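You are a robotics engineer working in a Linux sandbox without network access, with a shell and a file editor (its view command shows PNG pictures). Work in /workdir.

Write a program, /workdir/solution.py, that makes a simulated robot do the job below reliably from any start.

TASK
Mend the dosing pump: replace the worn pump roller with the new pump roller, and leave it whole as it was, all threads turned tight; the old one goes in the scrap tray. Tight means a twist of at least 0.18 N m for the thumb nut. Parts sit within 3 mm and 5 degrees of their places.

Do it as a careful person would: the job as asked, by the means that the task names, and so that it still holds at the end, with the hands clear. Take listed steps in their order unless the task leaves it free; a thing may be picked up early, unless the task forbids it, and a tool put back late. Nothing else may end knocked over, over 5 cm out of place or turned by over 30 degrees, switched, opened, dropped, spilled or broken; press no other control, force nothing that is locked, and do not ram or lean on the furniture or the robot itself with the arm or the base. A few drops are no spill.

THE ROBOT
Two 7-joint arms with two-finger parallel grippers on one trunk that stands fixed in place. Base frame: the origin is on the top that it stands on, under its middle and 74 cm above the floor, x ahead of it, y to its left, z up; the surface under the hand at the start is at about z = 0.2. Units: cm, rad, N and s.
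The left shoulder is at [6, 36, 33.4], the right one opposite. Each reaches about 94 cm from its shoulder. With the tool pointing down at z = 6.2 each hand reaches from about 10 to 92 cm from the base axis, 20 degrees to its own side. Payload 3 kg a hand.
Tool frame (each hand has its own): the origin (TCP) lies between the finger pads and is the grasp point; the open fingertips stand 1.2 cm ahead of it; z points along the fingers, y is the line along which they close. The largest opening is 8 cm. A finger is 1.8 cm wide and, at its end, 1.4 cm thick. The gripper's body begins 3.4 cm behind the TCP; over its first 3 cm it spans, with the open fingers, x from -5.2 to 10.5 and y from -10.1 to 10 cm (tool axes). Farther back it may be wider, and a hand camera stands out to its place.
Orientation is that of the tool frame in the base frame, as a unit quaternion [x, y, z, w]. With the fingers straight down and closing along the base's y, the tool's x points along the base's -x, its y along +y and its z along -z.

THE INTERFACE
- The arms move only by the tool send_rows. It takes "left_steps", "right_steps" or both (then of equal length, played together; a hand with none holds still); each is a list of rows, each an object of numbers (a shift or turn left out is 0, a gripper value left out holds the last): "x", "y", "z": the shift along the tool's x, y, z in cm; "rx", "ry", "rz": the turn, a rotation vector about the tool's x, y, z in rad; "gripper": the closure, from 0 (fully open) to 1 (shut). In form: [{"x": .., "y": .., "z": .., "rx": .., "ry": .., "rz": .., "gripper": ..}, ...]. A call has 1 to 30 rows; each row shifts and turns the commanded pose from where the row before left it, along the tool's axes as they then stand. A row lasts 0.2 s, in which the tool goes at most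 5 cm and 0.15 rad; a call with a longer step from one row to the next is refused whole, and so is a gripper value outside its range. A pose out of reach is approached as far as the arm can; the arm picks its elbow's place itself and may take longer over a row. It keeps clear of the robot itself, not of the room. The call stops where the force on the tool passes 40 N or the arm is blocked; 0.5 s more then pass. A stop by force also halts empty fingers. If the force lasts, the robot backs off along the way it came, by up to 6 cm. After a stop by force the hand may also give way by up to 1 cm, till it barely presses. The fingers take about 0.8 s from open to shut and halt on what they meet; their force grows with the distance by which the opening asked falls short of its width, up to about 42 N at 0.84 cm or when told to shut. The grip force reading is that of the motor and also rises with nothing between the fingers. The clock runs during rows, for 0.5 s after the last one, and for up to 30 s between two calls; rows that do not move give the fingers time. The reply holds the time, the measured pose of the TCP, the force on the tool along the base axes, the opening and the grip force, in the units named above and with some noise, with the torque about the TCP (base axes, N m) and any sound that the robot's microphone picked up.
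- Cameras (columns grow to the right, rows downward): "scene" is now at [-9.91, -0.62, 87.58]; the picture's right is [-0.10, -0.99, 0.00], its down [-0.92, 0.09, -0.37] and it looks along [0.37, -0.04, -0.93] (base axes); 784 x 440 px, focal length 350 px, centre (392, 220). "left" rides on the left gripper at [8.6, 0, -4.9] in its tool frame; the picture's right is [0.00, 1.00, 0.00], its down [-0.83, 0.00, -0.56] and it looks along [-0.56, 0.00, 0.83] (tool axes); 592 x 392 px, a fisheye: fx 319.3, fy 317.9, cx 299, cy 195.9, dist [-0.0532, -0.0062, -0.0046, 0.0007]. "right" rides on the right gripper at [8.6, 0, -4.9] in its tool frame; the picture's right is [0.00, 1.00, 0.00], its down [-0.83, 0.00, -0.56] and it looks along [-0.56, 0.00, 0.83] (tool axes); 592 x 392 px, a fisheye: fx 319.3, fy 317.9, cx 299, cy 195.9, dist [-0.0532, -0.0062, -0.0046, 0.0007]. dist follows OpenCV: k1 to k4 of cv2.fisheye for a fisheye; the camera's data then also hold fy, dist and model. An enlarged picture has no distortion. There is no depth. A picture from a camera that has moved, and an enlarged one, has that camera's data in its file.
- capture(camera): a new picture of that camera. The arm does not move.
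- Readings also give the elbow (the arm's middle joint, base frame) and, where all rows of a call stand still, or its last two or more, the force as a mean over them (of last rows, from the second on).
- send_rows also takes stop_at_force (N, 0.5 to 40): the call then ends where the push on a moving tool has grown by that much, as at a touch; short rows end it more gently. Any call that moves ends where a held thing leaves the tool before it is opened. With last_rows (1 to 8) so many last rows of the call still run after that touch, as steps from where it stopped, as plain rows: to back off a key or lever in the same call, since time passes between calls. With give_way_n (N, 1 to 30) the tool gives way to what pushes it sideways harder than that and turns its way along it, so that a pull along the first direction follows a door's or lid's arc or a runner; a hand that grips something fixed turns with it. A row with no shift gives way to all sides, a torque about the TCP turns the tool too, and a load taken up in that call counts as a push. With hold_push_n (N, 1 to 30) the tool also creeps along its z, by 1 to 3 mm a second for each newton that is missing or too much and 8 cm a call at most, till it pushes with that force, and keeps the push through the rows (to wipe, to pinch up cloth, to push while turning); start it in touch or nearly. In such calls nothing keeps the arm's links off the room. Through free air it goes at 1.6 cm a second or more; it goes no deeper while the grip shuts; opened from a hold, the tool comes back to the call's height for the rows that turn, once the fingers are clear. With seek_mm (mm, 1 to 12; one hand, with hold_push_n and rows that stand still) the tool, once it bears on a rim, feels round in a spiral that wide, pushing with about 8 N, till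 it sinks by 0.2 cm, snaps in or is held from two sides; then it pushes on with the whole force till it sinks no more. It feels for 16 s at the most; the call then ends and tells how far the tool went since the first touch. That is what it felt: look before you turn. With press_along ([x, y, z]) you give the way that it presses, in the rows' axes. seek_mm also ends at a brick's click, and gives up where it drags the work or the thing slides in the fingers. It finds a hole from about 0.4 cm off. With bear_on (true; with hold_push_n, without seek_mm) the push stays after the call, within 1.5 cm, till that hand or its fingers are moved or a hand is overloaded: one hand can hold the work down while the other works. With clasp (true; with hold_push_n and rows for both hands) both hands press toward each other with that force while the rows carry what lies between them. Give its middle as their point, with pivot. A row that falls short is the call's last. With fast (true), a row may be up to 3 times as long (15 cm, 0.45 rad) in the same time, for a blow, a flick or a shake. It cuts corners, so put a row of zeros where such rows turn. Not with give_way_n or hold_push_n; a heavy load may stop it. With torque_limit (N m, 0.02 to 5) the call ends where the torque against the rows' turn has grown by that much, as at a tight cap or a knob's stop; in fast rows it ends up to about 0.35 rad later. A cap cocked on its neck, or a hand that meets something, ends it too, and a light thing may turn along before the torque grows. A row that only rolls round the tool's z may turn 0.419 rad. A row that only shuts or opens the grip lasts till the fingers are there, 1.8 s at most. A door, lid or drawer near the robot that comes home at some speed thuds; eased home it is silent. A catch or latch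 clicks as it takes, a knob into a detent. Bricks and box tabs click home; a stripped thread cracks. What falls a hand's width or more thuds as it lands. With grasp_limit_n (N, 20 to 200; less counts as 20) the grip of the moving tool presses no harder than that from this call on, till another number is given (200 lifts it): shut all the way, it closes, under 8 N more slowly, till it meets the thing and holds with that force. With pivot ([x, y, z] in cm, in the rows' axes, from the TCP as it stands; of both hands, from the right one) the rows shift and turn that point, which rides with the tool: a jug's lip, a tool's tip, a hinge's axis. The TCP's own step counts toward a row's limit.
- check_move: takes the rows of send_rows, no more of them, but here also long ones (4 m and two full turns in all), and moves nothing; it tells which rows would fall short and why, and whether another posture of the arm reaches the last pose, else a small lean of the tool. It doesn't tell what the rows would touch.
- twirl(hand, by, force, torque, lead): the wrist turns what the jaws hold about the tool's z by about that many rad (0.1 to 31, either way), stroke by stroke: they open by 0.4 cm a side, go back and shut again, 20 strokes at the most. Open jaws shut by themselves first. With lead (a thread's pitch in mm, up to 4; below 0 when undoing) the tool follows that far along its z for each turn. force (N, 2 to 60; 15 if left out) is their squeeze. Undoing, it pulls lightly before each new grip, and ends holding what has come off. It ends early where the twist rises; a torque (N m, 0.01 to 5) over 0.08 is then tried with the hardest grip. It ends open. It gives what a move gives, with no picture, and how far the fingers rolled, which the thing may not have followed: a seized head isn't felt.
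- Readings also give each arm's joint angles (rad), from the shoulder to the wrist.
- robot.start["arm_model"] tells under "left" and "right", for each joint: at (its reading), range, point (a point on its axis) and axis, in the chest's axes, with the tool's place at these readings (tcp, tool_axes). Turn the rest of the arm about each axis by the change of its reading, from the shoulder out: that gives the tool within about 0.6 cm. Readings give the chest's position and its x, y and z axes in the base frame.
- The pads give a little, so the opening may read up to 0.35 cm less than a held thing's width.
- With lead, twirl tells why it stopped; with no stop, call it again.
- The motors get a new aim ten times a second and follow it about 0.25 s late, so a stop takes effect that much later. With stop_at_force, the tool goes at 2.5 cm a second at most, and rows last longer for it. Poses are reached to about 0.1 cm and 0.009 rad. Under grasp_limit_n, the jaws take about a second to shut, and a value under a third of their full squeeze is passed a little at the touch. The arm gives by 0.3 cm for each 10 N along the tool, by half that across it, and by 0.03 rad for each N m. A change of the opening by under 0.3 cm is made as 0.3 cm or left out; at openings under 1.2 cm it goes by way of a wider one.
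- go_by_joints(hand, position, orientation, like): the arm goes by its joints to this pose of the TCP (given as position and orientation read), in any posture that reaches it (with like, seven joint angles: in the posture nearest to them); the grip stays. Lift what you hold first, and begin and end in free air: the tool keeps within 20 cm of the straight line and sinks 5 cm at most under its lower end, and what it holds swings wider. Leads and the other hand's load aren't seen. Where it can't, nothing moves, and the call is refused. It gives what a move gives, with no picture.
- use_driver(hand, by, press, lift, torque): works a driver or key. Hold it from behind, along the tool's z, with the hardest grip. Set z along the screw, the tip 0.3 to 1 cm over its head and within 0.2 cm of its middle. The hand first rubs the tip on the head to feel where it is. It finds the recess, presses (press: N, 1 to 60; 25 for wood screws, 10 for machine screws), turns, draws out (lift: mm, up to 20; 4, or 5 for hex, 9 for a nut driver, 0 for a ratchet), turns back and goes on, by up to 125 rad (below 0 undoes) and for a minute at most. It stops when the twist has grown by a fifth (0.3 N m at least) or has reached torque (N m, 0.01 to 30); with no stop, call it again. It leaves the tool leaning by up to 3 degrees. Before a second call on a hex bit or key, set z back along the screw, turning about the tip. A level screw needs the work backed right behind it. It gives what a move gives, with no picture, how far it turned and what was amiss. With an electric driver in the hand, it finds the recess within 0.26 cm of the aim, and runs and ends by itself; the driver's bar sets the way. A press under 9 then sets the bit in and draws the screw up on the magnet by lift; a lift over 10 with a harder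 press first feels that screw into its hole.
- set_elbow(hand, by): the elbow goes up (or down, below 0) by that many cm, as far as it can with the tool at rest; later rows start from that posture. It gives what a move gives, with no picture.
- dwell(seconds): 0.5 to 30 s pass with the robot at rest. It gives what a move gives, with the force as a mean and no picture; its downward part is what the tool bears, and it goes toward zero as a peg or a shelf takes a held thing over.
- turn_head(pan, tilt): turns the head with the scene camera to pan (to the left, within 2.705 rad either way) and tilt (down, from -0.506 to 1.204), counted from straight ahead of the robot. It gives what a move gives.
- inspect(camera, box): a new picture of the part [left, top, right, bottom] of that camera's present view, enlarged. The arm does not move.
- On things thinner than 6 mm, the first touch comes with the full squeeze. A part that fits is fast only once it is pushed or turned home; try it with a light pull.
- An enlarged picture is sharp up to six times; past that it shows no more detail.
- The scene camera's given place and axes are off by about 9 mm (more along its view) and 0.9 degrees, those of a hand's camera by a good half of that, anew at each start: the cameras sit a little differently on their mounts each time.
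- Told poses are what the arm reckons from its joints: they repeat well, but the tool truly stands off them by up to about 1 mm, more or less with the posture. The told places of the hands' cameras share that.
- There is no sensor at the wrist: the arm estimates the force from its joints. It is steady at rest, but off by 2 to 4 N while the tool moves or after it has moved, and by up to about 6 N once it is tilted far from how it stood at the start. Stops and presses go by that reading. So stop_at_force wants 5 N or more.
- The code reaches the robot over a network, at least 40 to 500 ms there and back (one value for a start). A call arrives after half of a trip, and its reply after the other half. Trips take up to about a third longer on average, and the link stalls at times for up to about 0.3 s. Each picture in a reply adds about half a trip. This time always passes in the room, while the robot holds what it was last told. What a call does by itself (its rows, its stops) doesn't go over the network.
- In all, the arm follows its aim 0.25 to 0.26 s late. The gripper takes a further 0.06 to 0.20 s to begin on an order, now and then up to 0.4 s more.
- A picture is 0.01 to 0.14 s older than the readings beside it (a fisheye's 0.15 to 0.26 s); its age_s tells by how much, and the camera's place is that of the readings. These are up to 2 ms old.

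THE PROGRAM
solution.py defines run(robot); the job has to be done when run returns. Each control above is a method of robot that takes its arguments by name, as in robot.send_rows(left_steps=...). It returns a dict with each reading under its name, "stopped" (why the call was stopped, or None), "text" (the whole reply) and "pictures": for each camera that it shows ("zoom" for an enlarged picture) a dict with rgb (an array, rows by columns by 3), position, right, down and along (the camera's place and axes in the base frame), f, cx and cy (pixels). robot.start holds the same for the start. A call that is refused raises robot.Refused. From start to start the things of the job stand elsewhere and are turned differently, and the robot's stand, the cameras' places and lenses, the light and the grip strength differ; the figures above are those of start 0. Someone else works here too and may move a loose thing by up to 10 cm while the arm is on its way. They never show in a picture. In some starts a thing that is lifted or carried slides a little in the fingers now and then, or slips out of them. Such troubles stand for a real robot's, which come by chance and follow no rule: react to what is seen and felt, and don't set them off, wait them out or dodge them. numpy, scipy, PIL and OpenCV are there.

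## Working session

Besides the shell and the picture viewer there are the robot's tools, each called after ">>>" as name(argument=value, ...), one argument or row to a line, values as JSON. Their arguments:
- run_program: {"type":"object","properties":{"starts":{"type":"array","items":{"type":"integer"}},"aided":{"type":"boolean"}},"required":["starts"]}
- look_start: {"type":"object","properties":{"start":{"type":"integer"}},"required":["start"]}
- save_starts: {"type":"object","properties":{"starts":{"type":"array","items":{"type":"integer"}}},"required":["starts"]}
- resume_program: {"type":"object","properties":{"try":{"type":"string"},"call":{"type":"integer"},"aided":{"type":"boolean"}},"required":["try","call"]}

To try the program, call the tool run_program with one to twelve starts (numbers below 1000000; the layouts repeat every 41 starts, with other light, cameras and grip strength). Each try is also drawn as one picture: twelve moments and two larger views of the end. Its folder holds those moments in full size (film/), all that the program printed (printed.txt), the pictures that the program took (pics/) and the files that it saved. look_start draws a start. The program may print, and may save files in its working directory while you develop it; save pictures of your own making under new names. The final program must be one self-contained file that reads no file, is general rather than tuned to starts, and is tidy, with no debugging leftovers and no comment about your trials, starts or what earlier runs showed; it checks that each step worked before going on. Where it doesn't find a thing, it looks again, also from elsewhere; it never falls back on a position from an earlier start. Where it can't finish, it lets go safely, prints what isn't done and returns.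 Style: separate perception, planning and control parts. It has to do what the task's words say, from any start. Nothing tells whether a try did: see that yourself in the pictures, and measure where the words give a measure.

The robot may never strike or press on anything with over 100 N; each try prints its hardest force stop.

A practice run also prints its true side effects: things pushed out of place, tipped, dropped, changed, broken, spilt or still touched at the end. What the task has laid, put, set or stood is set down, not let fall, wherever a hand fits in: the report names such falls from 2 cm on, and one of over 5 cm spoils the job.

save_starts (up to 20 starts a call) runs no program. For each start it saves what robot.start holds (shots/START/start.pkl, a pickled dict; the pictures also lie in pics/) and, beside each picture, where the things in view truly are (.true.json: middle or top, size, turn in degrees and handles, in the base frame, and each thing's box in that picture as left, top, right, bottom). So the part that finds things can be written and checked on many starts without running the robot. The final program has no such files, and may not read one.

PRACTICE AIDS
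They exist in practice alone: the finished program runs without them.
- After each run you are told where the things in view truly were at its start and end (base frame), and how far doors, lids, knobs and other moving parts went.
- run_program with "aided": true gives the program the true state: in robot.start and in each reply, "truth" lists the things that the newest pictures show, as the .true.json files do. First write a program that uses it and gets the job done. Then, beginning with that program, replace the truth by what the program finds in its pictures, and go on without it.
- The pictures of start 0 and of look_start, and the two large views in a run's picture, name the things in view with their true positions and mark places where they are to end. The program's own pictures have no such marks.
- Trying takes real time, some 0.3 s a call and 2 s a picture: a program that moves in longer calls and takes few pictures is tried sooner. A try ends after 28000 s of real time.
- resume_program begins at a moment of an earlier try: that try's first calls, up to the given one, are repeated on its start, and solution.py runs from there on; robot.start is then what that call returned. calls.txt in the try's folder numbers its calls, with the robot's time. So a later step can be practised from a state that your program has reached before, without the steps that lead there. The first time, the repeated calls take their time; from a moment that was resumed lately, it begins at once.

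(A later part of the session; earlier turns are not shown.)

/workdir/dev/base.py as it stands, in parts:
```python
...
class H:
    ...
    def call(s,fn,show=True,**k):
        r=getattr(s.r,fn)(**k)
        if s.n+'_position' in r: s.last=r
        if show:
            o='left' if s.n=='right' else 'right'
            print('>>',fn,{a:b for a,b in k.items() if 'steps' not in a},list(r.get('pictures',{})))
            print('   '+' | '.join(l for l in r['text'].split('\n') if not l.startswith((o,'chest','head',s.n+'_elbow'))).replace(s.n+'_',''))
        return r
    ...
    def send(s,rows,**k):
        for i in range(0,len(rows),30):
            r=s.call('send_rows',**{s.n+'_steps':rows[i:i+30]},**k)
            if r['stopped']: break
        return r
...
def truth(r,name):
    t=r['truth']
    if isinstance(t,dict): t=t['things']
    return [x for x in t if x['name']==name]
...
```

```bash
cd /workdir && cat > dev/kin.py <<'E'
import numpy as np, pickle
from scipy.spatial.transform import Rotation as Rot
np.set_printoptions(precision=2,suppress=True,linewidth=170)
def unit(v): 
    v=np.asarray(v,float); return v/np.linalg.norm(v,axis=-1,keepdims=True)
def turn(axis, angle):
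    return Rot.from_rotvec(np.multiply.outer(angle, axis)).as_matrix()
def apply(R,v): return np.einsum('...ij,...j->...i',R,v)
def down(yaw): return turn([0,0,1.],yaw)@np.diag([-1.,1,-1])
def angle_about(w,u,v):
    return np.arctan2(np.cross(u,v)@w,(u*v).sum(-1)-(u@w)*(v@w))
def two_turns(w1,w2,u,v,sign):
    c=w1@w2; a=(c*(u@w2)-v@w1)/(c*c-1); b=(c*(v@w1)-u@w2)/(c*c-1)
    n=np.cross(w1,w2)
    with np.errstate(invalid='ignore'):
        g=sign*np.sqrt(((u*u).sum(-1)-a*a-b*b-2*a*b*c)/(n@n))
    z=np.outer(a,w1)+np.outer(b,w2)+np.outer(g,n)
    return angle_about(w1,z,v),angle_about(w2,u,z)
class Arm:
    def __init__(s,start,name):
        m=start['arm_model'][name]; C=np.array(start['chest axes']).T; c=np.array(start['chest position'])
        s.q0=np.array(m['at']); s.lim=np.array(m['range']); s.pt=np.array(m['point'])@C.T+c; s.ax=unit(np.array(m['axis'])@C.T)
        s.tcp=C@m['tcp']+c; s.R0=Rot.from_matrix(C@np.array(m['tool_axes']).T).as_matrix()
    def frames(s,q):
        q=np.atleast_2d(q); R=np.tile(np.eye(3),(len(q),1,1)); t=np.zeros((len(q),3)); out=[(R,t)]
        for j in range(7):
            Rj=turn(s.ax[j],q[:,j]-s.q0[j]); t=t+apply(R,s.pt[j]-Rj@s.pt[j]); R=R@Rj; out.append((R,t))
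        return out
    def fk(s,q):
        R,t=s.frames(q)[-1]; return R@s.tcp+t,R@s.R0
    def ik(s,p,R,q7):
        q7,s56,s12=[a.ravel() for a in np.meshgrid(q7,[-1,1],[-1,1])]
        S,E,W=s.pt[1],s.pt[3],s.pt[5]; w=s.ax
        Rt=R@s.R0.T; tt=p-Rt@s.tcp
        R7=turn(w[6],s.q0[6]-q7); G=Rt@R7; g=tt+(s.pt[6]-R7@s.pt[6])@Rt.T
        d=np.linalg.norm(G@W+g-S,axis=1)
        a,b=np.linalg.norm(S-E),np.linalg.norm(W-E)
        with np.errstate(invalid='ignore'):
            inner=np.arccos((a*a+b*b-d*d)/(2*a*b))
        now=angle_about(w[3],W-E,S-E)
        d4=now-np.sign(now)*inner
        ok=np.isfinite(d4); d4=np.nan_to_num(d4)
        R4=turn(w[3],d4)
        u=apply(G.transpose(0,2,1),S-g)-W; v=E+(S-E)@R4-W
        d5,d6=two_turns(w[4],w[5],unit(u),unit(v),s56)
        ok&=np.isfinite(d5); d5,d6=np.nan_to_num([d5,d6])
        A=G@(R4@turn(w[4],d5)@turn(w[5],d6)).transpose(0,2,1)
        d1,d2=two_turns(w[0],w[1],np.tile(w[2],(len(A),1)),A@w[2],s12)
        ok&=np.isfinite(d1); d1,d2=np.nan_to_num([d1,d2])
        B=(turn(w[0],d1)@turn(w[1],d2)).transpose(0,2,1)@A
        d3=angle_about(w[2],w[3],B@w[3])
        q=np.stack([d1,d2,d3,d4,d5,d6,q7-s.q0[6]],1)+s.q0
        mid=s.lim.mean(1); q=(q-mid+np.pi)%(2*np.pi)-np.pi+mid
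        return q[ok&((q>s.lim[:,0])&(q<s.lim[:,1])).all(1)]
if __name__=='__main__':
    d=pickle.load(open('shots/0/start.pkl','rb'))
    for h in ('left','right'):
        A=Arm(d,h)
        for k in range(1,6):
            e=pickle.load(open(f'shots/{k}/start.pkl','rb'))
            p,R=A.fk(e[h+'_joint angles']); print(h,p[0]-e[h+'_position'],Rot.from_matrix(R[0].T@Rot.from_quat(e[h+'_orientation']).as_matrix()).magnitude())
    A=Arm(d,'right')
    q=[-0.374, 0.508, 1.412, 2.512, -0.829, 0.714, -3.395]
    p,R=A.fk(q); print(p,Rot.from_matrix(R).as_quat()); print(A.ik(p[0],R[0],[q[6]]))
    A=Arm(d,'left')
    for P in ([28.8,35.5,8.2],[31,41.5,10.4],[31,35.5,17],[21.9,19,2.5]):
        print(P)
        Q=A.ik(np.array(P),down(0),np.arange(-3.6,2.07,0.3))
        Q=Q[Q[:,1]<0]
        F=A.frames(Q)
        for i,q in enumerate(Q): print('  ',q,'elbow',F[3][0][i]@A.pt[3]+F[3][1][i],'wrist',F[5][0][i]@A.pt[5]+F[5][1][i],np.minimum(q-A.lim[:,0],A.lim[:,1]-q)[:6].min().round(2))
E
python3 dev/kin.py
```

```text
left [ 0.03 -0.01  0.07] 0.0007857591293940903
left [-0.05 -0.05 -0.07] 0.0031485128906727083
left [ 0.04 -0.    0.02] 0.0008386490508687113
left [-0.03 -0.02 -0.04] 0.0015796957608669971
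left [ 0.06 -0.06  0.03] 0.0017293592322570434
right [ 0.04 -0.06 -0.01] 0.002611068464146345
right [-0.05  0.   -0.02] 0.001243472981359317
right [ 0.02 -0.07 -0.04] 0.001067092975101061
right [ 0.06 -0.04  0.04] 0.002648549618866631
right [-0.   -0.01 -0.01] 0.0015501927078553446
[[25.86  4.52 14.61]] [[0.56 0.83 0.01 0.  ]]
[[-0.37  0.51  1.41  2.51 -0.83  0.71 -3.39]
 [ 2.77 -0.51 -1.73  2.51 -0.83  0.71 -3.39]]
[28.8, 35.5, 8.2]
   [-2.57 -0.17  2.47  2.73 -2.76 -0.3  -3.6 ] elbow [18.73 33.93 63.41] wrist [36.68 39.39 28.9 ] 0.1
   [ 2.68 -0.17 -2.55  2.72  2.81 -0.29 -2.7 ] elbow [18.83 37.25 63.42] wrist [36.75 31.74 28.9 ] 0.05
   [ 2.4  -0.21 -2.2   2.76  2.57 -0.31 -2.4 ] elbow [18.75 38.64 63.36] wrist [35.28 29.56 28.9 ] 0.27
   [ 2.18 -0.27 -1.92  2.81  2.32 -0.35 -2.1 ] elbow [18.75 40.67 63.11] wrist [33.24 27.91 28.9 ] 0.23
   [ 2.02 -0.39 -1.73  2.87  2.04 -0.44 -1.8 ] elbow [19.16 44.43 62.09] wrist [30.79 26.94 28.9 ] 0.14
   [-1.96 -0.42  1.71  2.88 -1.99 -0.46  1.8 ] elbow [18.88 26.09 61.73] wrist [30.8  44.06 28.9 ] 0.11
[31, 41.5, 10.4]
   [ 2.28 -0.17 -2.41  2.64  2.85 -0.39 -3.  ] elbow [17.57 40.98 63.54] wrist [39.71 40.25 31.1 ] 0.02
   [ 1.96 -0.24 -2.02  2.67  2.59 -0.42 -2.7 ] elbow [17.08 43.31 63.25] wrist [38.95 37.74 31.1 ] 0.15
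   [ 1.78 -0.35 -1.78  2.72  2.33 -0.48 -2.4 ] elbow [16.54 46.6  62.45] wrist [37.48 35.56 31.1 ] 0.09
   [-2.15 -0.45  1.69  2.75 -2.17 -0.55  1.8 ] elbow [20.89 28.2  61.4 ] wrist [33.   50.06 31.1 ] 0.03
[31, 35.5, 17]
[21.9, 19, 2.5]
   [-1.6  -0.28  2.82  2.9   1.83  0.09 -0.6 ] elbow [ 9.06 19.89 61.64] wrist [14.63 14.04 23.2 ] 0.04
   [-0.54 -0.77  2.01  2.97  1.83  0.71 -0.3 ] elbow [-11.22  17.11  53.72] wrist [13.5  16.41 23.2 ] 0.06
   [ 1.94 -1.17 -1.99  3.01 -1.93  1.12  1.8 ] elbow [23.95 61.68 42.67] wrist [23.9  27.56 23.2 ] 0.03
   [-1.66 -0.41  2.23  3.01 -1.21 -0.34  1.8 ] elbow [14.08 19.41 60.35] wrist [23.89 27.57 23.2 ] 0.03
```

```bash
cd /workdir && cat > dev/map.py <<'E'
import sys; sys.path.insert(0,'dev')
from kin import *
d=pickle.load(open('shots/0/start.pkl','rb'))
A=Arm(d,'left'); A.lim[6]=[-4,4]
rs=[20,22,23,24,25,25.7,26.5,28,29.4,31,33]
print('z  ',rs)
for z in (2.4,4,6,8.2,10.4,11.5,13,15,18,22,26,30):
    row=[]
    for r in rs:
        Q=A.ik(np.array([6+r,36,z]),down(0),np.arange(-3.14,3.14,0.01))
        m=np.minimum(Q-A.lim[:,0],A.lim[:,1]-Q)[:,:6].min(1)
        o=[]
        for fam in (Q[:,5]>0.0,Q[:,5]<=0.0):
            o.append('%.2f'%m[fam].max() if fam.any() else ' -- ')
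        row.append('/'.join(o))
    print('%4.1f'%z,' '.join(row))
for P in ([31,41.5,10.4],[31,41.5,13],[31,39.5,10.4],[31,45.5,10],[28.8,45.5,8.2]):
    print(P)
    Q=A.ik(np.array(P),down(0),np.arange(-3.14,3.14,0.04))
    Q=Q[Q[:,5]>0]
    if not len(Q): continue
    F=A.frames(Q)
    for i,q in enumerate(Q): print('  ',q,'elbow',F[3][0][i]@A.pt[3]+F[3][1][i],'wrist',F[5][0][i]@A.pt[5]+F[5][1][i],np.minimum(q-A.lim[:,0],A.lim[:,1]-q)[:6].min().round(2))
E
python3 dev/map.py | head -60
```

```text
z   [20, 22, 23, 24, 25, 25.7, 26.5, 28, 29.4, 31, 33]
 2.4 0.17/0.24 0.17/0.29 0.17/0.32 0.17/0.35 0.17/0.37 0.17/0.39 0.17/0.39 0.19/0.35 0.22/0.32 0.26/0.29 0.31/0.25
 4.0 0.07/0.23 0.07/0.28 0.07/0.31 0.07/0.33 0.09/0.36 0.10/0.35 0.12/0.34 0.15/0.31 0.19/0.28 0.23/0.25 0.29/0.22
 6.0  -- /0.21  -- /0.27  -- /0.30 0.01/0.32 0.04/0.31 0.06/0.29 0.08/0.28 0.12/0.26 0.16/0.23 0.20/0.21 0.26/0.18
 8.2  -- /0.20  -- /0.26  -- /0.27  -- /0.25 0.00/0.24 0.02/0.23 0.05/0.22 0.09/0.20 0.13/0.18 0.18/0.16 0.24/0.13
10.4  -- /0.20  -- /0.20  -- /0.19  -- /0.19  -- /0.17 0.00/0.17 0.03/0.16 0.07/0.14 0.12/0.12 0.17/0.10 0.23/0.08
11.5  -- /0.19  -- /0.17  -- /0.16  -- /0.15  -- /0.14  -- /0.14 0.02/0.13 0.07/0.11 0.11/0.10 0.16/0.08 0.22/0.05
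13.0  -- /0.13  -- /0.12  -- /0.11  -- /0.11  -- /0.10  -- /0.09 0.02/0.09 0.07/0.07 0.11/0.06 0.16/0.04 0.22/0.02
15.0  -- /0.07  -- /0.06  -- /0.06  -- /0.05  -- /0.04  -- /0.04 0.03/0.03 0.07/0.02 0.11/0.01 0.16/ --  0.22/ -- 
18.0  -- / --   -- / --   -- / --   -- / --   -- / --  0.02/ --  0.04/ --  0.09/ --  0.13/ --  0.18/ --  0.24/ -- 
22.0  -- / --   -- / --   -- / --  0.01/ --  0.04/ --  0.06/ --  0.08/ --  0.12/ --  0.16/ --  0.21/ --  0.26/ -- 
26.0  -- / --  0.02/ --  0.05/ --  0.07/ --  0.10/ --  0.12/ --  0.14/ --  0.18/ --  0.21/ --  0.25/ --  0.31/ -- 
30.0 0.06/ --  0.10/ --  0.12/ --  0.14/ --  0.17/ --  0.18/ --  0.20/ --  0.24/ --  0.27/ --  0.31/ --  0.36/ -- 
[31, 41.5, 10.4]
[31, 41.5, 13]
[31, 39.5, 10.4]
[31, 45.5, 10]
   [ 1.74  1.36 -1.5   3.    1.61  1.35 -1.26] elbow [ 9.02  4.05 39.44] wrist [28.31 37.13 30.7 ] 0.04
   [-1.41 -1.36  1.65  3.    1.61  1.35 -1.26] elbow [ 9.02  4.05 39.44] wrist [28.3  37.13 30.7 ] 0.04
   [-2.51  1.72  1.41  3.01 -1.75  1.69  0.5 ] elbow [-14.21  60.97  27.48] wrist [23.28 49.72 30.7 ] 0.01
   [ 0.63 -1.72 -1.73  3.01 -1.75  1.69  0.5 ] elbow [-14.21  60.97  27.49] wrist [23.29 49.73 30.71] 0.01
   [ 1.72  1.13 -1.55  3.    1.53  1.13 -1.26] elbow [ 9.78  6.41 46.69] wrist [28.31 37.13 30.7 ] 0.04
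   [-1.42 -1.13  1.59  3.    1.53  1.13 -1.26] elbow [ 9.77  6.41 46.69] wrist [28.3  37.13 30.7 ] 0.04
   [ 1.74  0.79 -1.64  3.01  1.37  0.81 -1.22] elbow [10.45 12.88 56.04] wrist [27.98 37.24 30.7 ] 0.03
   [-1.4  -0.79  1.5   3.01  1.37  0.81 -1.22] elbow [10.44 12.89 56.04] wrist [27.97 37.25 30.7 ] 0.03
   [ 1.77  0.65 -1.7   3.02  1.28  0.68 -1.18] elbow [10.5  16.52 59.22] wrist [27.65 37.37 30.7 ] 0.02
   [-1.38 -0.65  1.44  3.02  1.28  0.68 -1.18] elbow [10.49 16.52 59.23] wrist [27.64 37.38 30.7 ] 0.02
   [ 1.8   0.56 -1.76  3.03  1.21  0.59 -1.14] elbow [10.42 19.22 61.07] wrist [27.33 37.51 30.7 ] 0.01
   [-1.34 -0.56  1.38  3.03  1.21  0.59 -1.14] elbow [10.41 19.22 61.07] wrist [27.32 37.52 30.7 ] 0.01
   [-2.56  0.5   1.81  3.04 -1.15  0.53  0.38] elbow [-0.72 50.06 62.11] wrist [22.83 48.76 30.7 ] 0.0
   [ 0.58 -0.5  -1.33  3.04 -1.15  0.53  0.38] elbow [-0.71 50.06 62.11] wrist [22.84 48.77 30.7 ] 0.0
   [-2.52  0.57  1.75  3.03 -1.22  0.6   0.42] elbow [-2.1  51.8  60.82] wrist [22.97 49.09 30.7 ] 0.01
   [ 0.62 -0.57 -1.39  3.03 -1.22  0.6   0.42] elbow [-2.09 51.8  60.82] wrist [22.98 49.09 30.7 ] 0.01
   [-2.49  0.67  1.69  3.02 -1.3   0.69  0.46] elbow [-3.92 53.95 58.82] wrist [23.12 49.41 30.7 ] 0.02
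   [ 0.65 -0.67 -1.45  3.02 -1.3   0.69  0.46] elbow [-3.92 53.95 58.83] wrist [23.13 49.41 30.7 ] 0.02
   [-2.46  0.82  1.63  3.01 -1.39  0.84  0.5 ] elbow [-6.55 56.78 55.25] wrist [23.28 49.72 30.7 ] 0.03
   [ 0.68 -0.82 -1.51  3.01 -1.39  0.84  0.5 ] elbow [-6.55 56.78 55.26] wrist [23.29 49.72 30.7 ] 0.03
[28.8, 45.5, 8.2]
```

```bash
cd /workdir && cat dev/base.py > solution.py; sed -n '/^def unit/,/^if __name__/p' dev/kin.py | grep -v '^if __name__' >> solution.py; cat >> solution.py <<'E'
import time
def run(robot):
    log=[]
    def rec(h,r,tag):
        for c,p in r['pictures'].items():
            log.append(dict(tag=tag,cam=c,pic=p,state={k:v for k,v in h.last.items() if k not in('pictures','text')}))
    def zoom_scene(h,P,half):
        c=robot.start['pictures']['scene']; d=np.array(P)-c['position']; z=d@c['along']
        u=c['cx']+c['f']*(d@c['right'])/z; v=c['cy']+c['f']*(d@c['down'])/z; k=c['f']*half/z
        rec(h,robot.inspect(camera='scene',box=[int(max(0,u-k)),int(max(0,v-k)),int(min(784,u+k)),int(min(440,v+k))]),'hand')
    def gj(h,A,q):
        p,R=A.fk(q); print('want',q,p[0])
        t=time.time()
        try: h.call('go_by_joints',hand=h.n,position=p[0].tolist(),orientation=Rot.from_matrix(R[0]).as_quat().tolist(),like=[float(x) for x in q])
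        except robot.Refused as e: print('REFUSED',e)
        print('real',time.time()-t)
    def best(A,p,R,cond=None,near=None):
        Q=A.ik(np.array(p,float),R,np.arange(-3.6,2.07,0.03))
        if cond: Q=Q[cond(Q)]
        m=np.minimum(Q-A.lim[:,0],A.lim[:,1]-Q).min(1)
        cost=-np.minimum(m,0.3)*10+np.linalg.norm(Q-near,axis=1)
        return Q[cost.argmin()]
    c=np.array(truth(robot.start,'pump cover')[0]['centre'])
    if c[1]<30:
        h=H(robot,'right'); A=Arm(robot.start,'right'); J=lambda: np.array(h.last['right_joint angles'])
        gj(h,A,best(A,[32,0,36],down(0),near=J()))
        for R in (down(0),down(1.57),down(3.0),Rot.from_euler('x',1.2).as_matrix()@down(0)):
            gj(h,A,best(A,[28,4,30],R,near=J())); zoom_scene(h,h.p-h.R[:,2]*8,17)
        for yaw,off,z in [(0,0,20),(0.8,0,20),(1.6,0,20),(2.4,0,20),(3.2,0,20),(1.6,0,20),(0,0,20),(-0.8,0,20),(0,0,26),(0,-5,16),(0,0,15),(0,4,16),(0,0,20)]:
            gj(h,A,best(A,[c[0]+off,c[1],z],down(yaw),near=J()))
            h.send([{}]); rec(h,robot.capture(camera='right'),'cal')
    else:
        h=H(robot,'left'); A=Arm(robot.start,'left'); J=lambda: np.array(h.last['left_joint angles'])
        gj(h,A,best(A,[c[0]+8,c[1],30],down(0),near=J()))
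        rec(h,robot.capture(camera='left'),'cal')
        gj(h,A,best(A,[c[0]+5,c[1],18],down(0),near=J()))
        rec(h,robot.capture(camera='left'),'cal')
        fl=lambda Q:(Q[:,5]<0)&(Q[:,4]>0)
        Q=A.ik(np.array([c[0],c[1],14.5]),down(np.pi),np.arange(-3.6,2.07,0.03)); print(Q)
        q=best(A,[c[0],c[1],14.5],down(np.pi),fl,near=J())
        for s in np.linspace(0,1,11):
            p,R=A.fk(J()*(1-s)+q*s); print(p,R[0][:,2])
    pickle.dump(log,open('log.pkl','wb'))
E
```

```text
(no output)
```

>>> run_program(
  starts=[0,28],
  aided=true,
)

```text
start 0: the program ran to its end; ended at 52 s after 48 calls; force stops 0; side effects: none; picture: runs/006_start0/film.png
truly, at the start (base frame, cm): pump roller middle [17.1, 14.5, 1.3], turned 62.0 degrees; pump roller middle [27.1, 8.6, 6.9], turned -90.0 degrees; pump roller middle [27.1, 12.4, 6.9], turned -90.0 degrees; pump cover middle [26.0, 10.5, 8.6], turned -90.0 degrees; thumb nut middle [26.0, 16.5, 9.1], turned -90.0 degrees; thumb nut middle [26.0, 4.5, 9.1], turned -90.0 degrees; worn pump roller middle [23.8, 10.5, 6.9], turned -90.0 degrees; doser scrap top [19.6, -8.2, 0.6], turned -76.0 degrees; coffee cup middle [81.2, -3.9, 17.3], turned -20.0 degrees; dosing pump leaflet middle [49.3, 10.0, 13.5], turned -87.0 degrees; onion end middle [80.0, 14.1, 15.9], turned -70.0 degrees; saucer middle [79.0, -17.0, 14.9], turned -90.0 degrees; carrot end middle [85.9, 13.2, 15.8], turned -79.0 degrees; dinner plate middle [83.5, 16.5, 15.2], turned -50.0 degrees; cabbage stalk middle [83.0, 19.0, 16.0], turned -90.0 degrees; cutlery cup middle [78.0, -32.5, 20.3], turned -90.0 degrees
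truly, at the end (base frame, cm): pump roller middle [17.1, 14.5, 1.3], turned 62.0 degrees; pump roller middle [27.1, 8.6, 6.9], turned -90.0 degrees; pump roller middle [27.1, 12.4, 6.9], turned -90.0 degrees; pump cover middle [26.0, 10.5, 8.6], turned -90.0 degrees; thumb nut middle [26.0, 16.5, 9.1], turned -90.0 degrees; thumb nut middle [26.0, 4.5, 9.1], turned -90.0 degrees; worn pump roller middle [23.8, 10.5, 6.9], turned -90.0 degrees; doser scrap top [19.6, -8.2, 0.6], turned -76.0 degrees; dosing pump leaflet middle [49.3, 10.0, 13.5], turned -87.0 degrees; scrap tray middle [19.6, -8.2, 1.3], turned -76.0 degrees; wash jet middle [21.7, -23.0, 1.1], turned -90.0 degrees; flushing cap middle [36.7, -23.0, 1.0], turned -90.0 degrees; flushing cap middle [29.2, -25.5, 1.0], turned -90.0 degrees; wash jet middle [21.7, -28.5, 1.1], turned -90.0 degrees; drive jet middle [36.7, -28.5, 1.1], turned -90.0 degrees
]
   time_s: 47.1 | position: [25.98, 10.53, 15.02] | orientation: [-0.001, 1.0, 0.002, 0.0] | ft_force: [-0.2, -1.5, -0.6] | mean force: [-0.12, -1.35, -0.6] | moment: [-0.01, -0.08, -0.08] | width: 7.99 | grip_force: 0.0 | joint angles: [2.126, 0.304, -0.937, 2.363, 0.421, 0.634, 0.866] | right joints allow a turn about the tool's z of: [1.571, -4.712]
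want [ 2.064  0.344 -0.958  2.298  0.448  0.691  0.78 ] [29.998 10.499 16.   ]
>> go_by_joints {'hand': 'right', 'position': [29.99829828716992, 10.499160392768632, 15.999976605532687], 'orientation': [-6.469762856009297e-17, 1.0, -1.032681601309528e-16, 9.38833395753937e-17], 'like': [2.0637748646806173, 0.34402057942644015, -0.9578449760828427, 2.29765057805734, 0.44773160789054733, 0.6911083393142632, 0.7799999999999718]} []
   time_s: 48.3 | position: [30.0, 10.47, 16.01] | orientation: [-0.001, 1.0, 0.002, -0.001] | ft_force: [-0.1, -0.7, 0.1] | moment: [0.01, -0.09, -0.13] | width: 7.99 | grip_force: 0.0 | joint angles: [2.07, 0.346, -0.965, 2.3, 0.457, 0.689, 0.77]
real 0.5929620265960693
>> send_rows {} []
   time_s: 49.2 | position: [30.01, 10.48, 16.02] | orientation: [-0.001, 1.0, 0.002, 0.0] | ft_force: [0.0, -0.6, 0.1] | mean force: [-0.1, -0.56, 0.13] | moment: [0.0, -0.09, -0.08] | width: 7.99 | grip_force: 0.0 | joint angles: [2.072, 0.346, -0.965, 2.3, 0.456, 0.688, 0.771] | right joints allow a turn about the tool's z of: [1.571, -4.712]
want [ 2.246  0.151 -1.079  2.354  0.201  0.726  1.02 ] [25.998 10.499 20.   ]
>> go_by_joints {'hand': 'right', 'position': [25.99824667963955, 10.498853947367133, 19.999969383216936], 'orientation': [-5.881809651418141e-18, 1.0, -7.501180990120051e-16, 5.133714977827867e-16], 'like': [2.246212745452457, 0.1509143834681499, -1.0794594241256639, 2.3542823520655825, 0.20114329327460956, 0.7258267014494257, 1.0199999999999703]} []
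   time_s: 50.6 | position: [25.96, 10.47, 20.0] | orientation: [-0.001, 1.0, 0.002, 0.001] | ft_force: [0.3, 0.0, 0.2] | moment: [0.07, 0.04, -0.06] | width: 7.99 | grip_force: 0.1 | joint angles: [2.236, 0.143, -1.068, 2.36, 0.19, 0.717, 1.026]
real 0.7559084892272949
>> send_rows {} []
   time_s: 51.4 | position: [25.99, 10.47, 19.99] | orientation: [-0.001, 1.0, 0.002, 0.0] | ft_force: [0.3, 0.0, 0.1] | mean force: [0.29, 0.09, 0.11] | moment: [0.07, 0.05, -0.06] | width: 7.99 | grip_force: 0.1 | joint angles: [2.234, 0.145, -1.066, 2.358, 0.194, 0.719, 1.023] | right joints allow a turn about the tool's z of: [1.571, -4.712]

start 28: the program ran to its end; ended at 3 s after 4 calls; force stops 0; side effects: none; picture: runs/006_start28/film.png
truly, at the start (base frame, cm): pump roller middle [24.0, 56.2, 1.3], turned 125.0 degrees; pump roller middle [32.1, 33.6, 6.9], turned -90.0 degrees; pump roller middle [32.1, 37.4, 6.9], turned -90.0 degrees; pump cover middle [31.0, 35.5, 8.6], turned -90.0 degrees; thumb nut middle [31.0, 41.5, 9.1], turned -90.0 degrees; thumb nut middle [31.0, 29.5, 9.1], turned -90.0 degrees; worn pump roller middle [28.8, 35.5, 6.9], turned -90.0 degrees; doser scrap top [34.9, 18.0, 0.6], turned -102.0 degrees; cutlery cup middle [83.0, -7.5, 20.3], turned -90.0 degrees; saucer middle [84.0, 8.0, 14.9], turned -90.0 degrees; flushing cap middle [41.7, 2.0, 1.0], turned -90.0 degrees; wash arm middle [48.5, -6.2, 1.5], turned -90.0 degrees; dosing pump leaflet middle [56.9, 33.7, 13.5], turned -94.0 degrees; coffee cup middle [86.2, 21.1, 17.3], turned -20.0 degrees; drive jet middle [41.7, -3.5, 1.1], turned -90.0 degrees; wash jet middle [41.7, -9.0, 1.1], turned -90.0 degrees
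truly, at the end (base frame, cm): pump roller middle [24.0, 56.2, 1.3], turned 125.0 degrees; pump roller middle [32.1, 33.6, 6.9], turned -90.0 degrees; pump roller middle [32.1, 37.4, 6.9], turned -90.0 degrees; pump cover middle [31.0, 35.5, 8.6], turned -90.0 degrees; thumb nut middle [31.0, 41.5, 9.1], turned -90.0 degrees; thumb nut middle [31.0, 29.5, 9.1], turned -90.0 degrees; worn pump roller middle [28.8, 35.5, 6.9], turned -90.0 degrees; doser scrap top [34.9, 18.0, 0.6], turned -102.0 degrees; dosing pump leaflet middle [56.9, 33.7, 13.5], turned -94.0 degrees; scrap tray middle [34.9, 18.0, 1.3], turned -102.0 degrees; cutlery cup middle [83.0, -7.5, 20.3], turned -90.0 degrees; saucer middle [84.0, 8.0, 14.9], turned -90.0 degrees; flushing cap middle [41.7, 2.0, 1.0], turned -90.0 degrees; wash arm middle [48.5, -6.2, 1.5], turned -90.0 degrees; coffee cup middle [86.2, 21.1, 17.3], turned -20.0 degrees; drive jet middle [41.7, -3.5, 1.1], turned -90.0 degrees
8 ]
 [ 1.56   0.191 -1.67   2.668 -2.755 -0.525 -0.45 ]
 [-1.581 -0.191  1.472  2.668 -2.755 -0.525 -0.45 ]
 [ 1.563  0.178 -1.665  2.665 -2.78  -0.522 -0.42 ]
 [-1.579 -0.178  1.477  2.665 -2.78  -0.522 -0.42 ]
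 [ 1.566  0.165 -1.659  2.663 -2.805 -0.518 -0.39 ]
 [-1.576 -0.165  1.482  2.663 -2.805 -0.518 -0.39 ]
 [ 1.568  0.152 -1.654  2.66  -2.83  -0.515 -0.36 ]
 [-1.573 -0.152  1.488  2.66  -2.83  -0.515 -0.36 ]
 [ 1.571  0.14  -1.649  2.658 -2.855 -0.512 -0.33 ]
 [-1.57  -0.14   1.493  2.658 -2.855 -0.512 -0.33 ]
 [-1.532  0.136  1.646  2.657  2.862 -0.511  0.36 ]
 [ 1.61  -0.136 -1.496  2.657  2.862 -0.511  0.36 ]
 [-1.529  0.148  1.651  2.66   2.837 -0.514  0.39 ]
 [ 1.613 -0.148 -1.49   2.66   2.837 -0.514  0.39 ]
 [-1.526  0.161  1.657  2.662  2.813 -0.517  0.42 ]
 [ 1.615 -0.161 -1.485  2.662  2.813 -0.517  0.42 ]
 [-1.524  0.174  1.662  2.664  2.788 -0.52   0.45 ]
 [ 1.618 -0.174 -1.48   2.664  2.788 -0.52   0.45 ]
 [-1.521  0.187  1.667  2.667  2.763 -0.524  0.48 ]
 [ 1.621 -0.187 -1.474  2.667  2.763 -0.524  0.48 ]
 [-1.518  0.2    1.673  2.67   2.738 -0.528  0.51 ]
 [ 1.623 -0.2   -1.469  2.67   2.738 -0.528  0.51 ]
 [-1.516  0.214  1.678  2.673  2.713 -0.532  0.54 ]
 [ 1.626 -0.214 -1.464  2.673  2.713 -0.532  0.54 ]
 [-1.513  0.228  1.683  2.676  2.687 -0.537  0.57 ]
 [ 1.629 -0.228 -1.459  2.676  2.687 -0.537  0.57 ]
 [-1.51   0.242  1.687  2.68   2.662 -0.542  0.6  ]
 [ 1.632 -0.242 -1.454  2.68   2.662 -0.542  0.6  ]
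 [-1.507  0.256  1.692  2.683  2.637 -0.547  0.63 ]
 [ 1.635 -0.256 -1.45   2.683  2.637 -0.547  0.63 ]
 [-1.504  0.271  1.697  2.687  2.611 -0.553  0.66 ]
 [ 1.638 -0.271 -1.445  2.687  2.611 -0.553  0.66 ]
 [-1.501  0.286  1.701  2.691  2.586 -0.559  0.69 ]
 [ 1.641 -0.286 -1.441  2.691  2.586 -0.559  0.69 ]
 [-1.498  0.302  1.705  2.695  2.56  -0.566  0.72 ]
 [ 1.644 -0.302 -1.437  2.695  2.56  -0.566  0.72 ]
 [-1.495  0.318  1.709  2.7    2.534 -0.573  0.75 ]
 [ 1.647 -0.318 -1.433  2.7    2.534 -0.573  0.75 ]]
[[35.927 35.48  17.943]] [ 0.    -0.004 -1.   ]
[[38.757 35.677 17.5  ]] [ 0.105 -0.067 -0.992]
[[41.09  36.627 17.04 ]] [ 0.211 -0.092 -0.973]
[[42.646 38.139 16.485]] [ 0.302 -0.08  -0.95 ]
[[43.222 39.911 15.786]] [ 0.367 -0.036 -0.93 ]
[[42.731 41.55  14.943]] [ 0.394  0.026 -0.919]
[[41.229 42.627 14.037]] [ 0.379  0.091 -0.921]
[[38.926 42.742 13.239]] [ 0.321  0.136 -0.937]
[[36.169 41.614 12.818]] [ 0.228  0.145 -0.963]
[[33.383 39.15  13.115]] [ 0.115  0.101 -0.988]
[[30.995 35.506 14.499]] [-0.  0. -1.]
```

```bash
cd /workdir; ls -la --time-style=full-iso runs/006* runs/007* | cut -c24-; grep -A3 want runs/006_start0/printed.txt | grep -v '^--\|>>' | sed 's/| ft_force.*| joint/| joint/; s/| right joints.*//' | head -24
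```

```text
t     4096 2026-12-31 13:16:46.348922124 +0000 .
t     4096 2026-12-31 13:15:55.972920283 +0000 ..
t      964 1970-01-01 00:00:00.000000000 +0000 calls.txt
t     4096 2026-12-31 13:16:46.336922123 +0000 film
t  1511648 1970-01-01 00:00:00.000000000 +0000 film.png
t 13252938 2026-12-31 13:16:40.820921922 +0000 log.pkl
t     4096 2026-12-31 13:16:40.804370532 +0000 pics
t    17647 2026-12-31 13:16:39.964921890 +0000 printed.txt
t     7318 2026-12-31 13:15:55.390013248 +0000 solution.py



t    4096 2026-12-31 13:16:05.368920626 +0000 .
t    4096 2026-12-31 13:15:55.972920283 +0000 ..
t      74 1970-01-01 00:00:00.000000000 +0000 calls.txt
t    4096 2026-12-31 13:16:05.352920625 +0000 film
t 1153726 1970-01-01 00:00:00.000000000 +0000 film.png
t 1399809 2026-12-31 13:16:00.287860217 +0000 log.pkl
t    4096 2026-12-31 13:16:00.246712209 +0000 pics
t    4837 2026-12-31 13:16:00.284920440 +0000 printed.txt
t    7318 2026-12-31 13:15:55.979841433 +0000 solution.py
want [ 0.678 -0.345  0.246  2.354  0.091  1.125  0.87 ] [32. -0. 36.]
   time_s: 2.0 | position: [31.95, -0.04, 36.06] | orientation: [-0.001, 1.0, 0.002, 0.0] | joint angles: [0.665, -0.349, 0.257, 2.356, 0.098, 1.124, 0.862]
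real 1.297581434249878
want [ 0.717 -0.248  0.34   2.417  0.1    0.962  0.99 ] [28.  4. 30.]
   time_s: 3.1 | position: [27.98, 4.03, 30.01] | orientation: [-0.001, 1.0, 0.0, -0.001] | joint angles: [0.702, -0.248, 0.356, 2.416, 0.106, 0.963, 0.986]
real 0.786705493927002
want [ 0.893 -0.238  0.17   2.418  0.049  0.959 -0.54 ] [28.  4. 30.]
   time_s: 6.2 | position: [28.02, 4.02, 30.02] | orientation: [0.708, -0.706, 0.0, 0.002] | joint angles: [0.857, -0.236, 0.204, 2.414, 0.059, 0.963, -0.553]
real 1.6753990650177002
want [ 0.985 -0.235  0.08   2.418  0.023  0.958 -1.95 ] [28.  4. 30.]
   time_s: 9.2 | position: [28.04, 4.03, 30.0] | orientation: [0.998, -0.068, -0.001, -0.001] | joint angles: [0.991, -0.234, 0.073, 2.417, 0.024, 0.956, -1.957]
real 1.684993028640747
want [ 1.451 -0.425 -0.478  2.735  2.088  0.502 -0.99 ] [27.999  4.    30.   ]
   time_s: 13.0 | position: [28.04, 4.03, 30.02] | orientation: [0.001, 0.825, 0.566, 0.002] | joint angles: [1.375, -0.41, -0.405, 2.74, 2.096, 0.529, -0.977]
real 2.274848222732544
want [ 2.555  0.426 -1.4    2.327  0.585  0.828  0.75 ] [25.998 10.498 20.   ]
   time_s: 16.4 | position: [25.98, 10.51, 20.0] | orientation: [0.0, 1.0, -0.001, 0.001] | joint angles: [2.543, 0.398, -1.386, 2.33, 0.548, 0.817, 0.777]
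real 1.9369077682495117
want [ 2.432  0.242 -1.266  2.347  0.341  0.75   0.12 ] [25.998 10.499 20.   ]
   time_s: 19.1 | position: [25.95, 10.54, 20.03] | orientation: [-0.391, 0.92, 0.002, 0.0] | joint angles: [2.393, 0.211, -1.225, 2.351, 0.3, 0.74, 0.147]
real 1.0106620788574219
want [ 2.298  0.168 -1.132  2.353  0.229  0.73  -0.6  ] [25.998 10.499 20.   ]
   time_s: 21.9 | position: [26.04, 10.51, 19.97] | orientation: [0.719, -0.695, 0.001, -0.001] | joint angles: [2.213, 0.145, -1.047, 2.354, 0.187, 0.723, -0.574]
real 1.0671775341033936ls: cannot access 'runs/007*': No such file or directory
```

```bash
cd /workdir && python3 - <<'E'
import pickle,cv2,numpy as np
from scipy.spatial.transform import Rotation as Rot
L=pickle.load(open('runs/006_start0/log.pkl','rb'))
ims=[]
for e in L:
    if e['tag']!='hand': continue
    c=e['pic']; im=c['rgb'].copy(); p=np.array(e['state']['right_position']); R=Rot.from_quat(e['state']['right_orientation']).as_matrix()
    def pr(v):
        d=p+R@np.array(v)-c['position']; z=d@c['along']; return int(c['cx']+c['f']*(d@c['right'])/z),int(c['cy']+c['f']*(d@c['down'])/z)
    for z in (-3.4,-6.4):
        cv2.polylines(im,[np.array([pr([x,y,z]) for x,y in((-5.2,-10),(10.5,-10),(10.5,10),(-5.2,10))])],True,(255,0,0),1)
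    cv2.circle(im,pr([0,0,0]),3,(0,255,0));cv2.circle(im,pr([8.6,0,-4.9]),3,(0,255,255))
    ims.append(im)
cv2.imwrite('dev/a.png',np.vstack([np.hstack(ims[:2]),np.hstack(ims[2:])])[...,::-1])
E
```

```text
(no output)
```

View /workdir/dev/a.png

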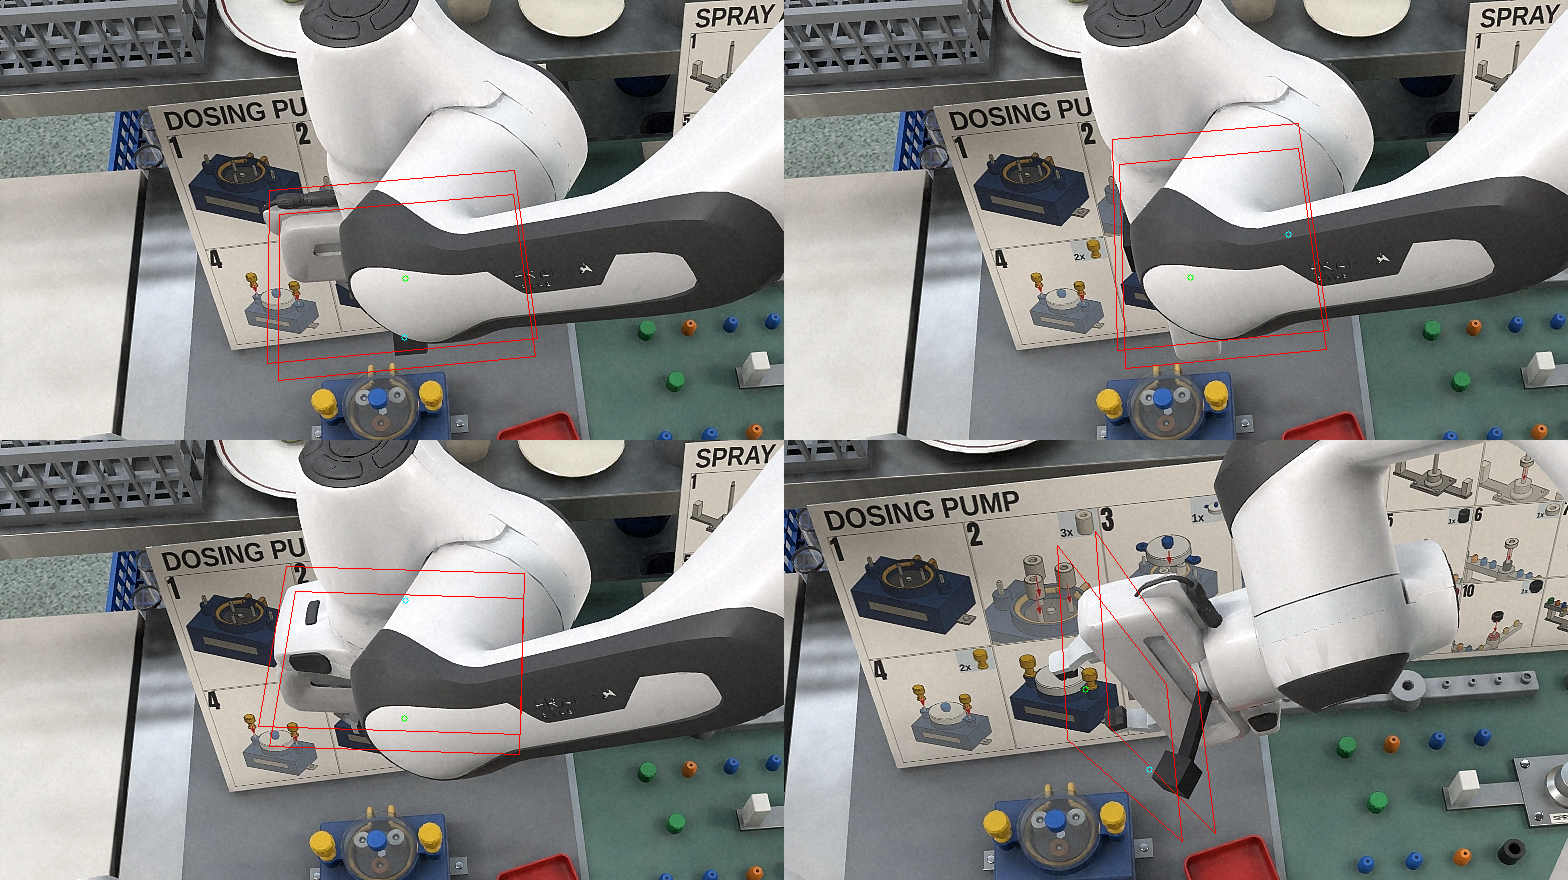

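```bash
cd /workdir && cat > dev/vis.py <<'E'
import numpy as np, cv2, pickle
from scipy.spatial.transform import Rotation as Rot
from scipy.optimize import least_squares
np.set_printoptions(precision=3,suppress=True,linewidth=170)
class View:
    def __init__(s,pic,mount=np.zeros(6)):
        s.pic=pic; s.rgb=pic['rgb']
        ax=np.array([pic['right'],pic['down'],pic['along']]).T
        s.origin=np.array(pic['position'])+ax@mount[:3]; s.axes=ax@Rot.from_rotvec(mount[3:6]).as_matrix()
        s.f=np.array([pic['f'],pic.get('fy',pic['f'])])*(1+(mount[6] if len(mount)>6 else 0)); s.c=np.array([pic['cx'],pic['cy']])-0.5; s.k=pic.get('dist')
    def project(s,P):
        d=(np.asarray(P)-s.origin)@s.axes
        if s.k is None: return d[...,:2]/d[...,2:]*s.f+s.c
        r=np.linalg.norm(d[...,:2],axis=-1,keepdims=True)+1e-9; t=np.arctan2(r,d[...,2:])
        return d[...,:2]/r*t*np.polyval([*s.k[::-1],1],t*t)*s.f+s.c
def lathe(rings,at=(0,0)):
    a=np.linspace(0,2*np.pi,48,endpoint=False)
    return np.concatenate([np.c_[at[0]+r*np.cos(a),at[1]+r*np.sin(a),np.full(48,z)] for z,r in rings])
def outline(view,pieces,place,spacing=3):
    hulls=[]
    for P in pieces:
        uv=view.project(place(P)).astype(np.float32); i=cv2.convexHull(uv,returnPoints=False)[:,0]; hulls.append((i,uv[i]))
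    out=[]
    for k,(i,uv) in enumerate(hulls):
        e=np.roll(uv,-1,0)-uv; L=np.linalg.norm(e,axis=1)+1e-6; cum=np.r_[0,np.cumsum(L)]
        t=np.arange(0,cum[-1],spacing); j=np.searchsorted(cum,t,'right')-1; f=(t-cum[j])/L[j]
        n=np.c_[e[j,1],-e[j,0]]/L[j,None]; p=uv[j]+f[:,None]*e[j]
        for a in range(len(t)):
            if all(cv2.pointPolygonTest(h[1],tuple(map(float,p[a])),True)<-2 for m,h in enumerate(hulls) if m!=k):
                out.append((k,i[j[a]],i[(j[a]+1)%len(i)],f[a],*n[a]))
    return np.array(out)
def pts(pieces,o):
    return np.array([pieces[int(k)][int(a)]*(1-f)+pieces[int(k)][int(b)]*f for k,a,b,f in o[:,:4]])
def yellow(rgb):
    r,g,b=np.moveaxis(rgb.astype(np.float32),-1,0); return np.clip((np.minimum(r,g*1.25)-b)/(r+25),0,0.6)/0.6
def blue(rgb):
    r,g,b=np.moveaxis(rgb.astype(np.float32),-1,0); return np.clip((b-r)/(b+40),0,0.6)/0.6
def search(F,uv,n,k):
    t=np.arange(-k-1,k+1.01,0.25); g=(uv[:,None]+t[None,:,None]*n[:,None]).astype(np.float32)
    p=cv2.remap(F,g[...,0],g[...,1],cv2.INTER_LINEAR,borderMode=cv2.BORDER_CONSTANT,borderValue=np.nan)
    d=np.nan_to_num(p[:,:-8]-p[:,8:]); j=d.argmax(1)
    return t[4:-4][j],d[np.arange(len(j)),j]
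E
cat > dev/cal1.py <<'E'
import sys; sys.path.insert(0,'dev')
from vis import *
L=[e for e in pickle.load(open('runs/006_start0/log.pkl','rb')) if e['tag']=='cal']
def shapes(g):
    nut=[lathe([(0,g[0]),(g[1],g[0])]),lathe([(g[1],g[2]),(g[3],g[2])]),lathe([(g[3],g[4]-.15),(g[3]+.15,g[4]),(3.45,g[4]),(3.6,g[5])])]
    knob=[lathe([(g[7],g[6]),(3.45,g[6]),(3.56,g[6]-.05),(3.6,g[6]-.15)])]
    return [nut,nut,knob]
g0=np.array([1.0,0.3,0.65,2.0,1.285,1.13,1.0,2.6])
C=np.array([[26,16.5,7.3],[26,4.5,7.3],[26,10.5,6.8]])
F=[(yellow(e['pic']['rgb']),)*2+(blue(e['pic']['rgb']),) for e in L]
m=np.zeros(7); g=g0.copy()
for it,k in enumerate((16,10,5,3,3)):
    obs=[]
    for i,e in enumerate(L):
        v=View(e['pic'],m)
        for j,sh in enumerate(shapes(g)):
            o=outline(v,sh,lambda P:P+C[j]); uv=v.project(pts(sh,o)+C[j]); t,s=search(F[i][j],uv,o[:,4:],k); ok=s>0.2
            obs.append((i,j,o[ok],(uv+t[:,None]*o[:,4:])[ok]))
    def res(x):
        S=shapes(x[7:]); V=[View(e['pic'],x[:7]) for e in L]
        return np.concatenate([((V[i].project(pts(S[j],o)+C[j])-uv)*o[:,4:]).sum(1) for i,j,o,uv in obs]+[(x[7:]-g0)*(300 if it<2 else 3)])
    r=least_squares(res,np.r_[m,g],loss='soft_l1',f_scale=0.5,max_nfev=12); m,g=r.x[:7],r.x[7:]
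    print(k,m,g,np.median(abs(r.fun)))
S=shapes(g)
for i,e in enumerate(L):
    ob=[(pts(S[j],o)+C[j],o[:,4:],uv) for a,j,o,uv in obs if a==i]; v=View(e['pic'],m)
    r=least_squares(lambda x:np.concatenate([((v.project(P+x)-uv)*n).sum(1) for P,n,uv in ob]),np.zeros(3),loss='soft_l1',f_scale=.5)
    p=e['pic']; ax=np.array([p['right'],p['down'],p['along']]).T
    Rc=np.array([[0,-.8267,-.5627],[1,0,0],[0,-.5627,.8267]]); Rt=ax@Rc.T
    tcp=p['position']-Rt@[8.6,0,-4.9]
    print(i,'shift',r.x,'res %.2f'%np.median(abs(r.fun)),'told-camtcp',e['state']['right_position']-tcp,Rot.from_matrix(Rot.from_quat(e['state']['right_orientation']).as_matrix()@Rt.T).as_rotvec())
ims=[]
for i in (2,10):
    im=cv2.resize(L[i]['pic']['rgb'],None,fx=3,fy=3,interpolation=cv2.INTER_CUBIC); v=View(L[i]['pic'],m)
    for a,j,o,uv in obs:
        if a==i:
            for p in v.project(pts(S[j],o)+C[j]): cv2.circle(im,tuple((p*3+1).round().astype(int)),1,(255,0,0),-1)
    ims.append(im)
cv2.imwrite('dev/a.png',ims[1][450:900,300:1500,::-1])
E
time python3 dev/cal1.py
```

```text
16 [-0.336 -0.09   0.212  0.007  0.003  0.009  0.066] [0.869 0.3   0.65  2.    1.259 1.129 1.103 2.599] 0.896959568336132
10 [-0.354 -0.276  1.255 -0.001  0.004  0.008  0.009] [0.953 0.3   0.65  1.999 1.277 1.13  1.093 2.44 ] 0.5110235516223831
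5 [-0.354 -0.292  1.275 -0.002  0.004  0.008  0.009] [0.957 0.348 0.679 1.961 1.272 1.111 1.087 2.38 ] 0.4831531590088026
3 [-0.354 -0.289  1.273 -0.001  0.004  0.008  0.009] [0.956 0.353 0.609 1.96  1.273 1.113 1.088 2.383] 0.5007755574489829
3 [-0.354 -0.288  1.269 -0.001  0.004  0.008  0.009] [0.957 0.338 0.65  1.958 1.273 1.113 1.087 2.383] 0.5002997998647107
0 shift [0.007 0.035 0.023] res 0.24 told-camtcp [ 0.01  -0.091 -0.039] [ 0.    -0.    -0.001]
1 shift [ 0.025  0.021 -0.026] res 0.26 told-camtcp [ 0.023 -0.081 -0.007] [ 0.002  0.001 -0.001]
2 shift [ 0.035  0.061 -0.038] res 0.41 told-camtcp [ 0.028 -0.057 -0.006] [ 0.002 -0.001 -0.002]
3 shift [0.019 0.058 0.004] res 0.32 told-camtcp [ 0.038 -0.06  -0.031] [ 0.002  0.001 -0.   ]
4 shift [0.016 0.067 0.03 ] res 0.30 told-camtcp [-0.006 -0.053 -0.011] [-0.     0.    -0.001]
5 shift [ 0.03   0.076 -0.049] res 0.34 told-camtcp [ 0.013 -0.06   0.011] [-0.     0.001 -0.002]
6 shift [-0.036  0.02  -0.001] res 0.23 told-camtcp [ 0.042 -0.063 -0.008] [ 0.001  0.001 -0.001]
7 shift [-0.035  0.046 -0.018] res 0.32 told-camtcp [ 0.013 -0.07   0.003] [ 0.001  0.    -0.001]
8 shift [-0.015  0.008  0.021] res 0.27 told-camtcp [ 0.021 -0.058 -0.017] [ 0.001 -0.     0.   ]
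9 shift [-0.022  0.025 -0.014] res 0.41 told-camtcp [ 0.009 -0.079 -0.012] [ 0.001  0.    -0.001]
10 shift [-0.031  0.02   0.026] res 0.39 told-camtcp [ 0.027 -0.079 -0.044] [ 0.001  0.001 -0.001]
11 shift [-0.007  0.009  0.03 ] res 0.32 told-camtcp [ 0.029 -0.077 -0.012] [ 0.001  0.    -0.   ]
12 shift [ 0.003  0.015 -0.006] res 0.22 told-camtcp [ 0.007 -0.076 -0.034] [ 0.001  0.001 -0.001]
real	0m5.609s
user	0m7.649s
sys	0m0.147s
```

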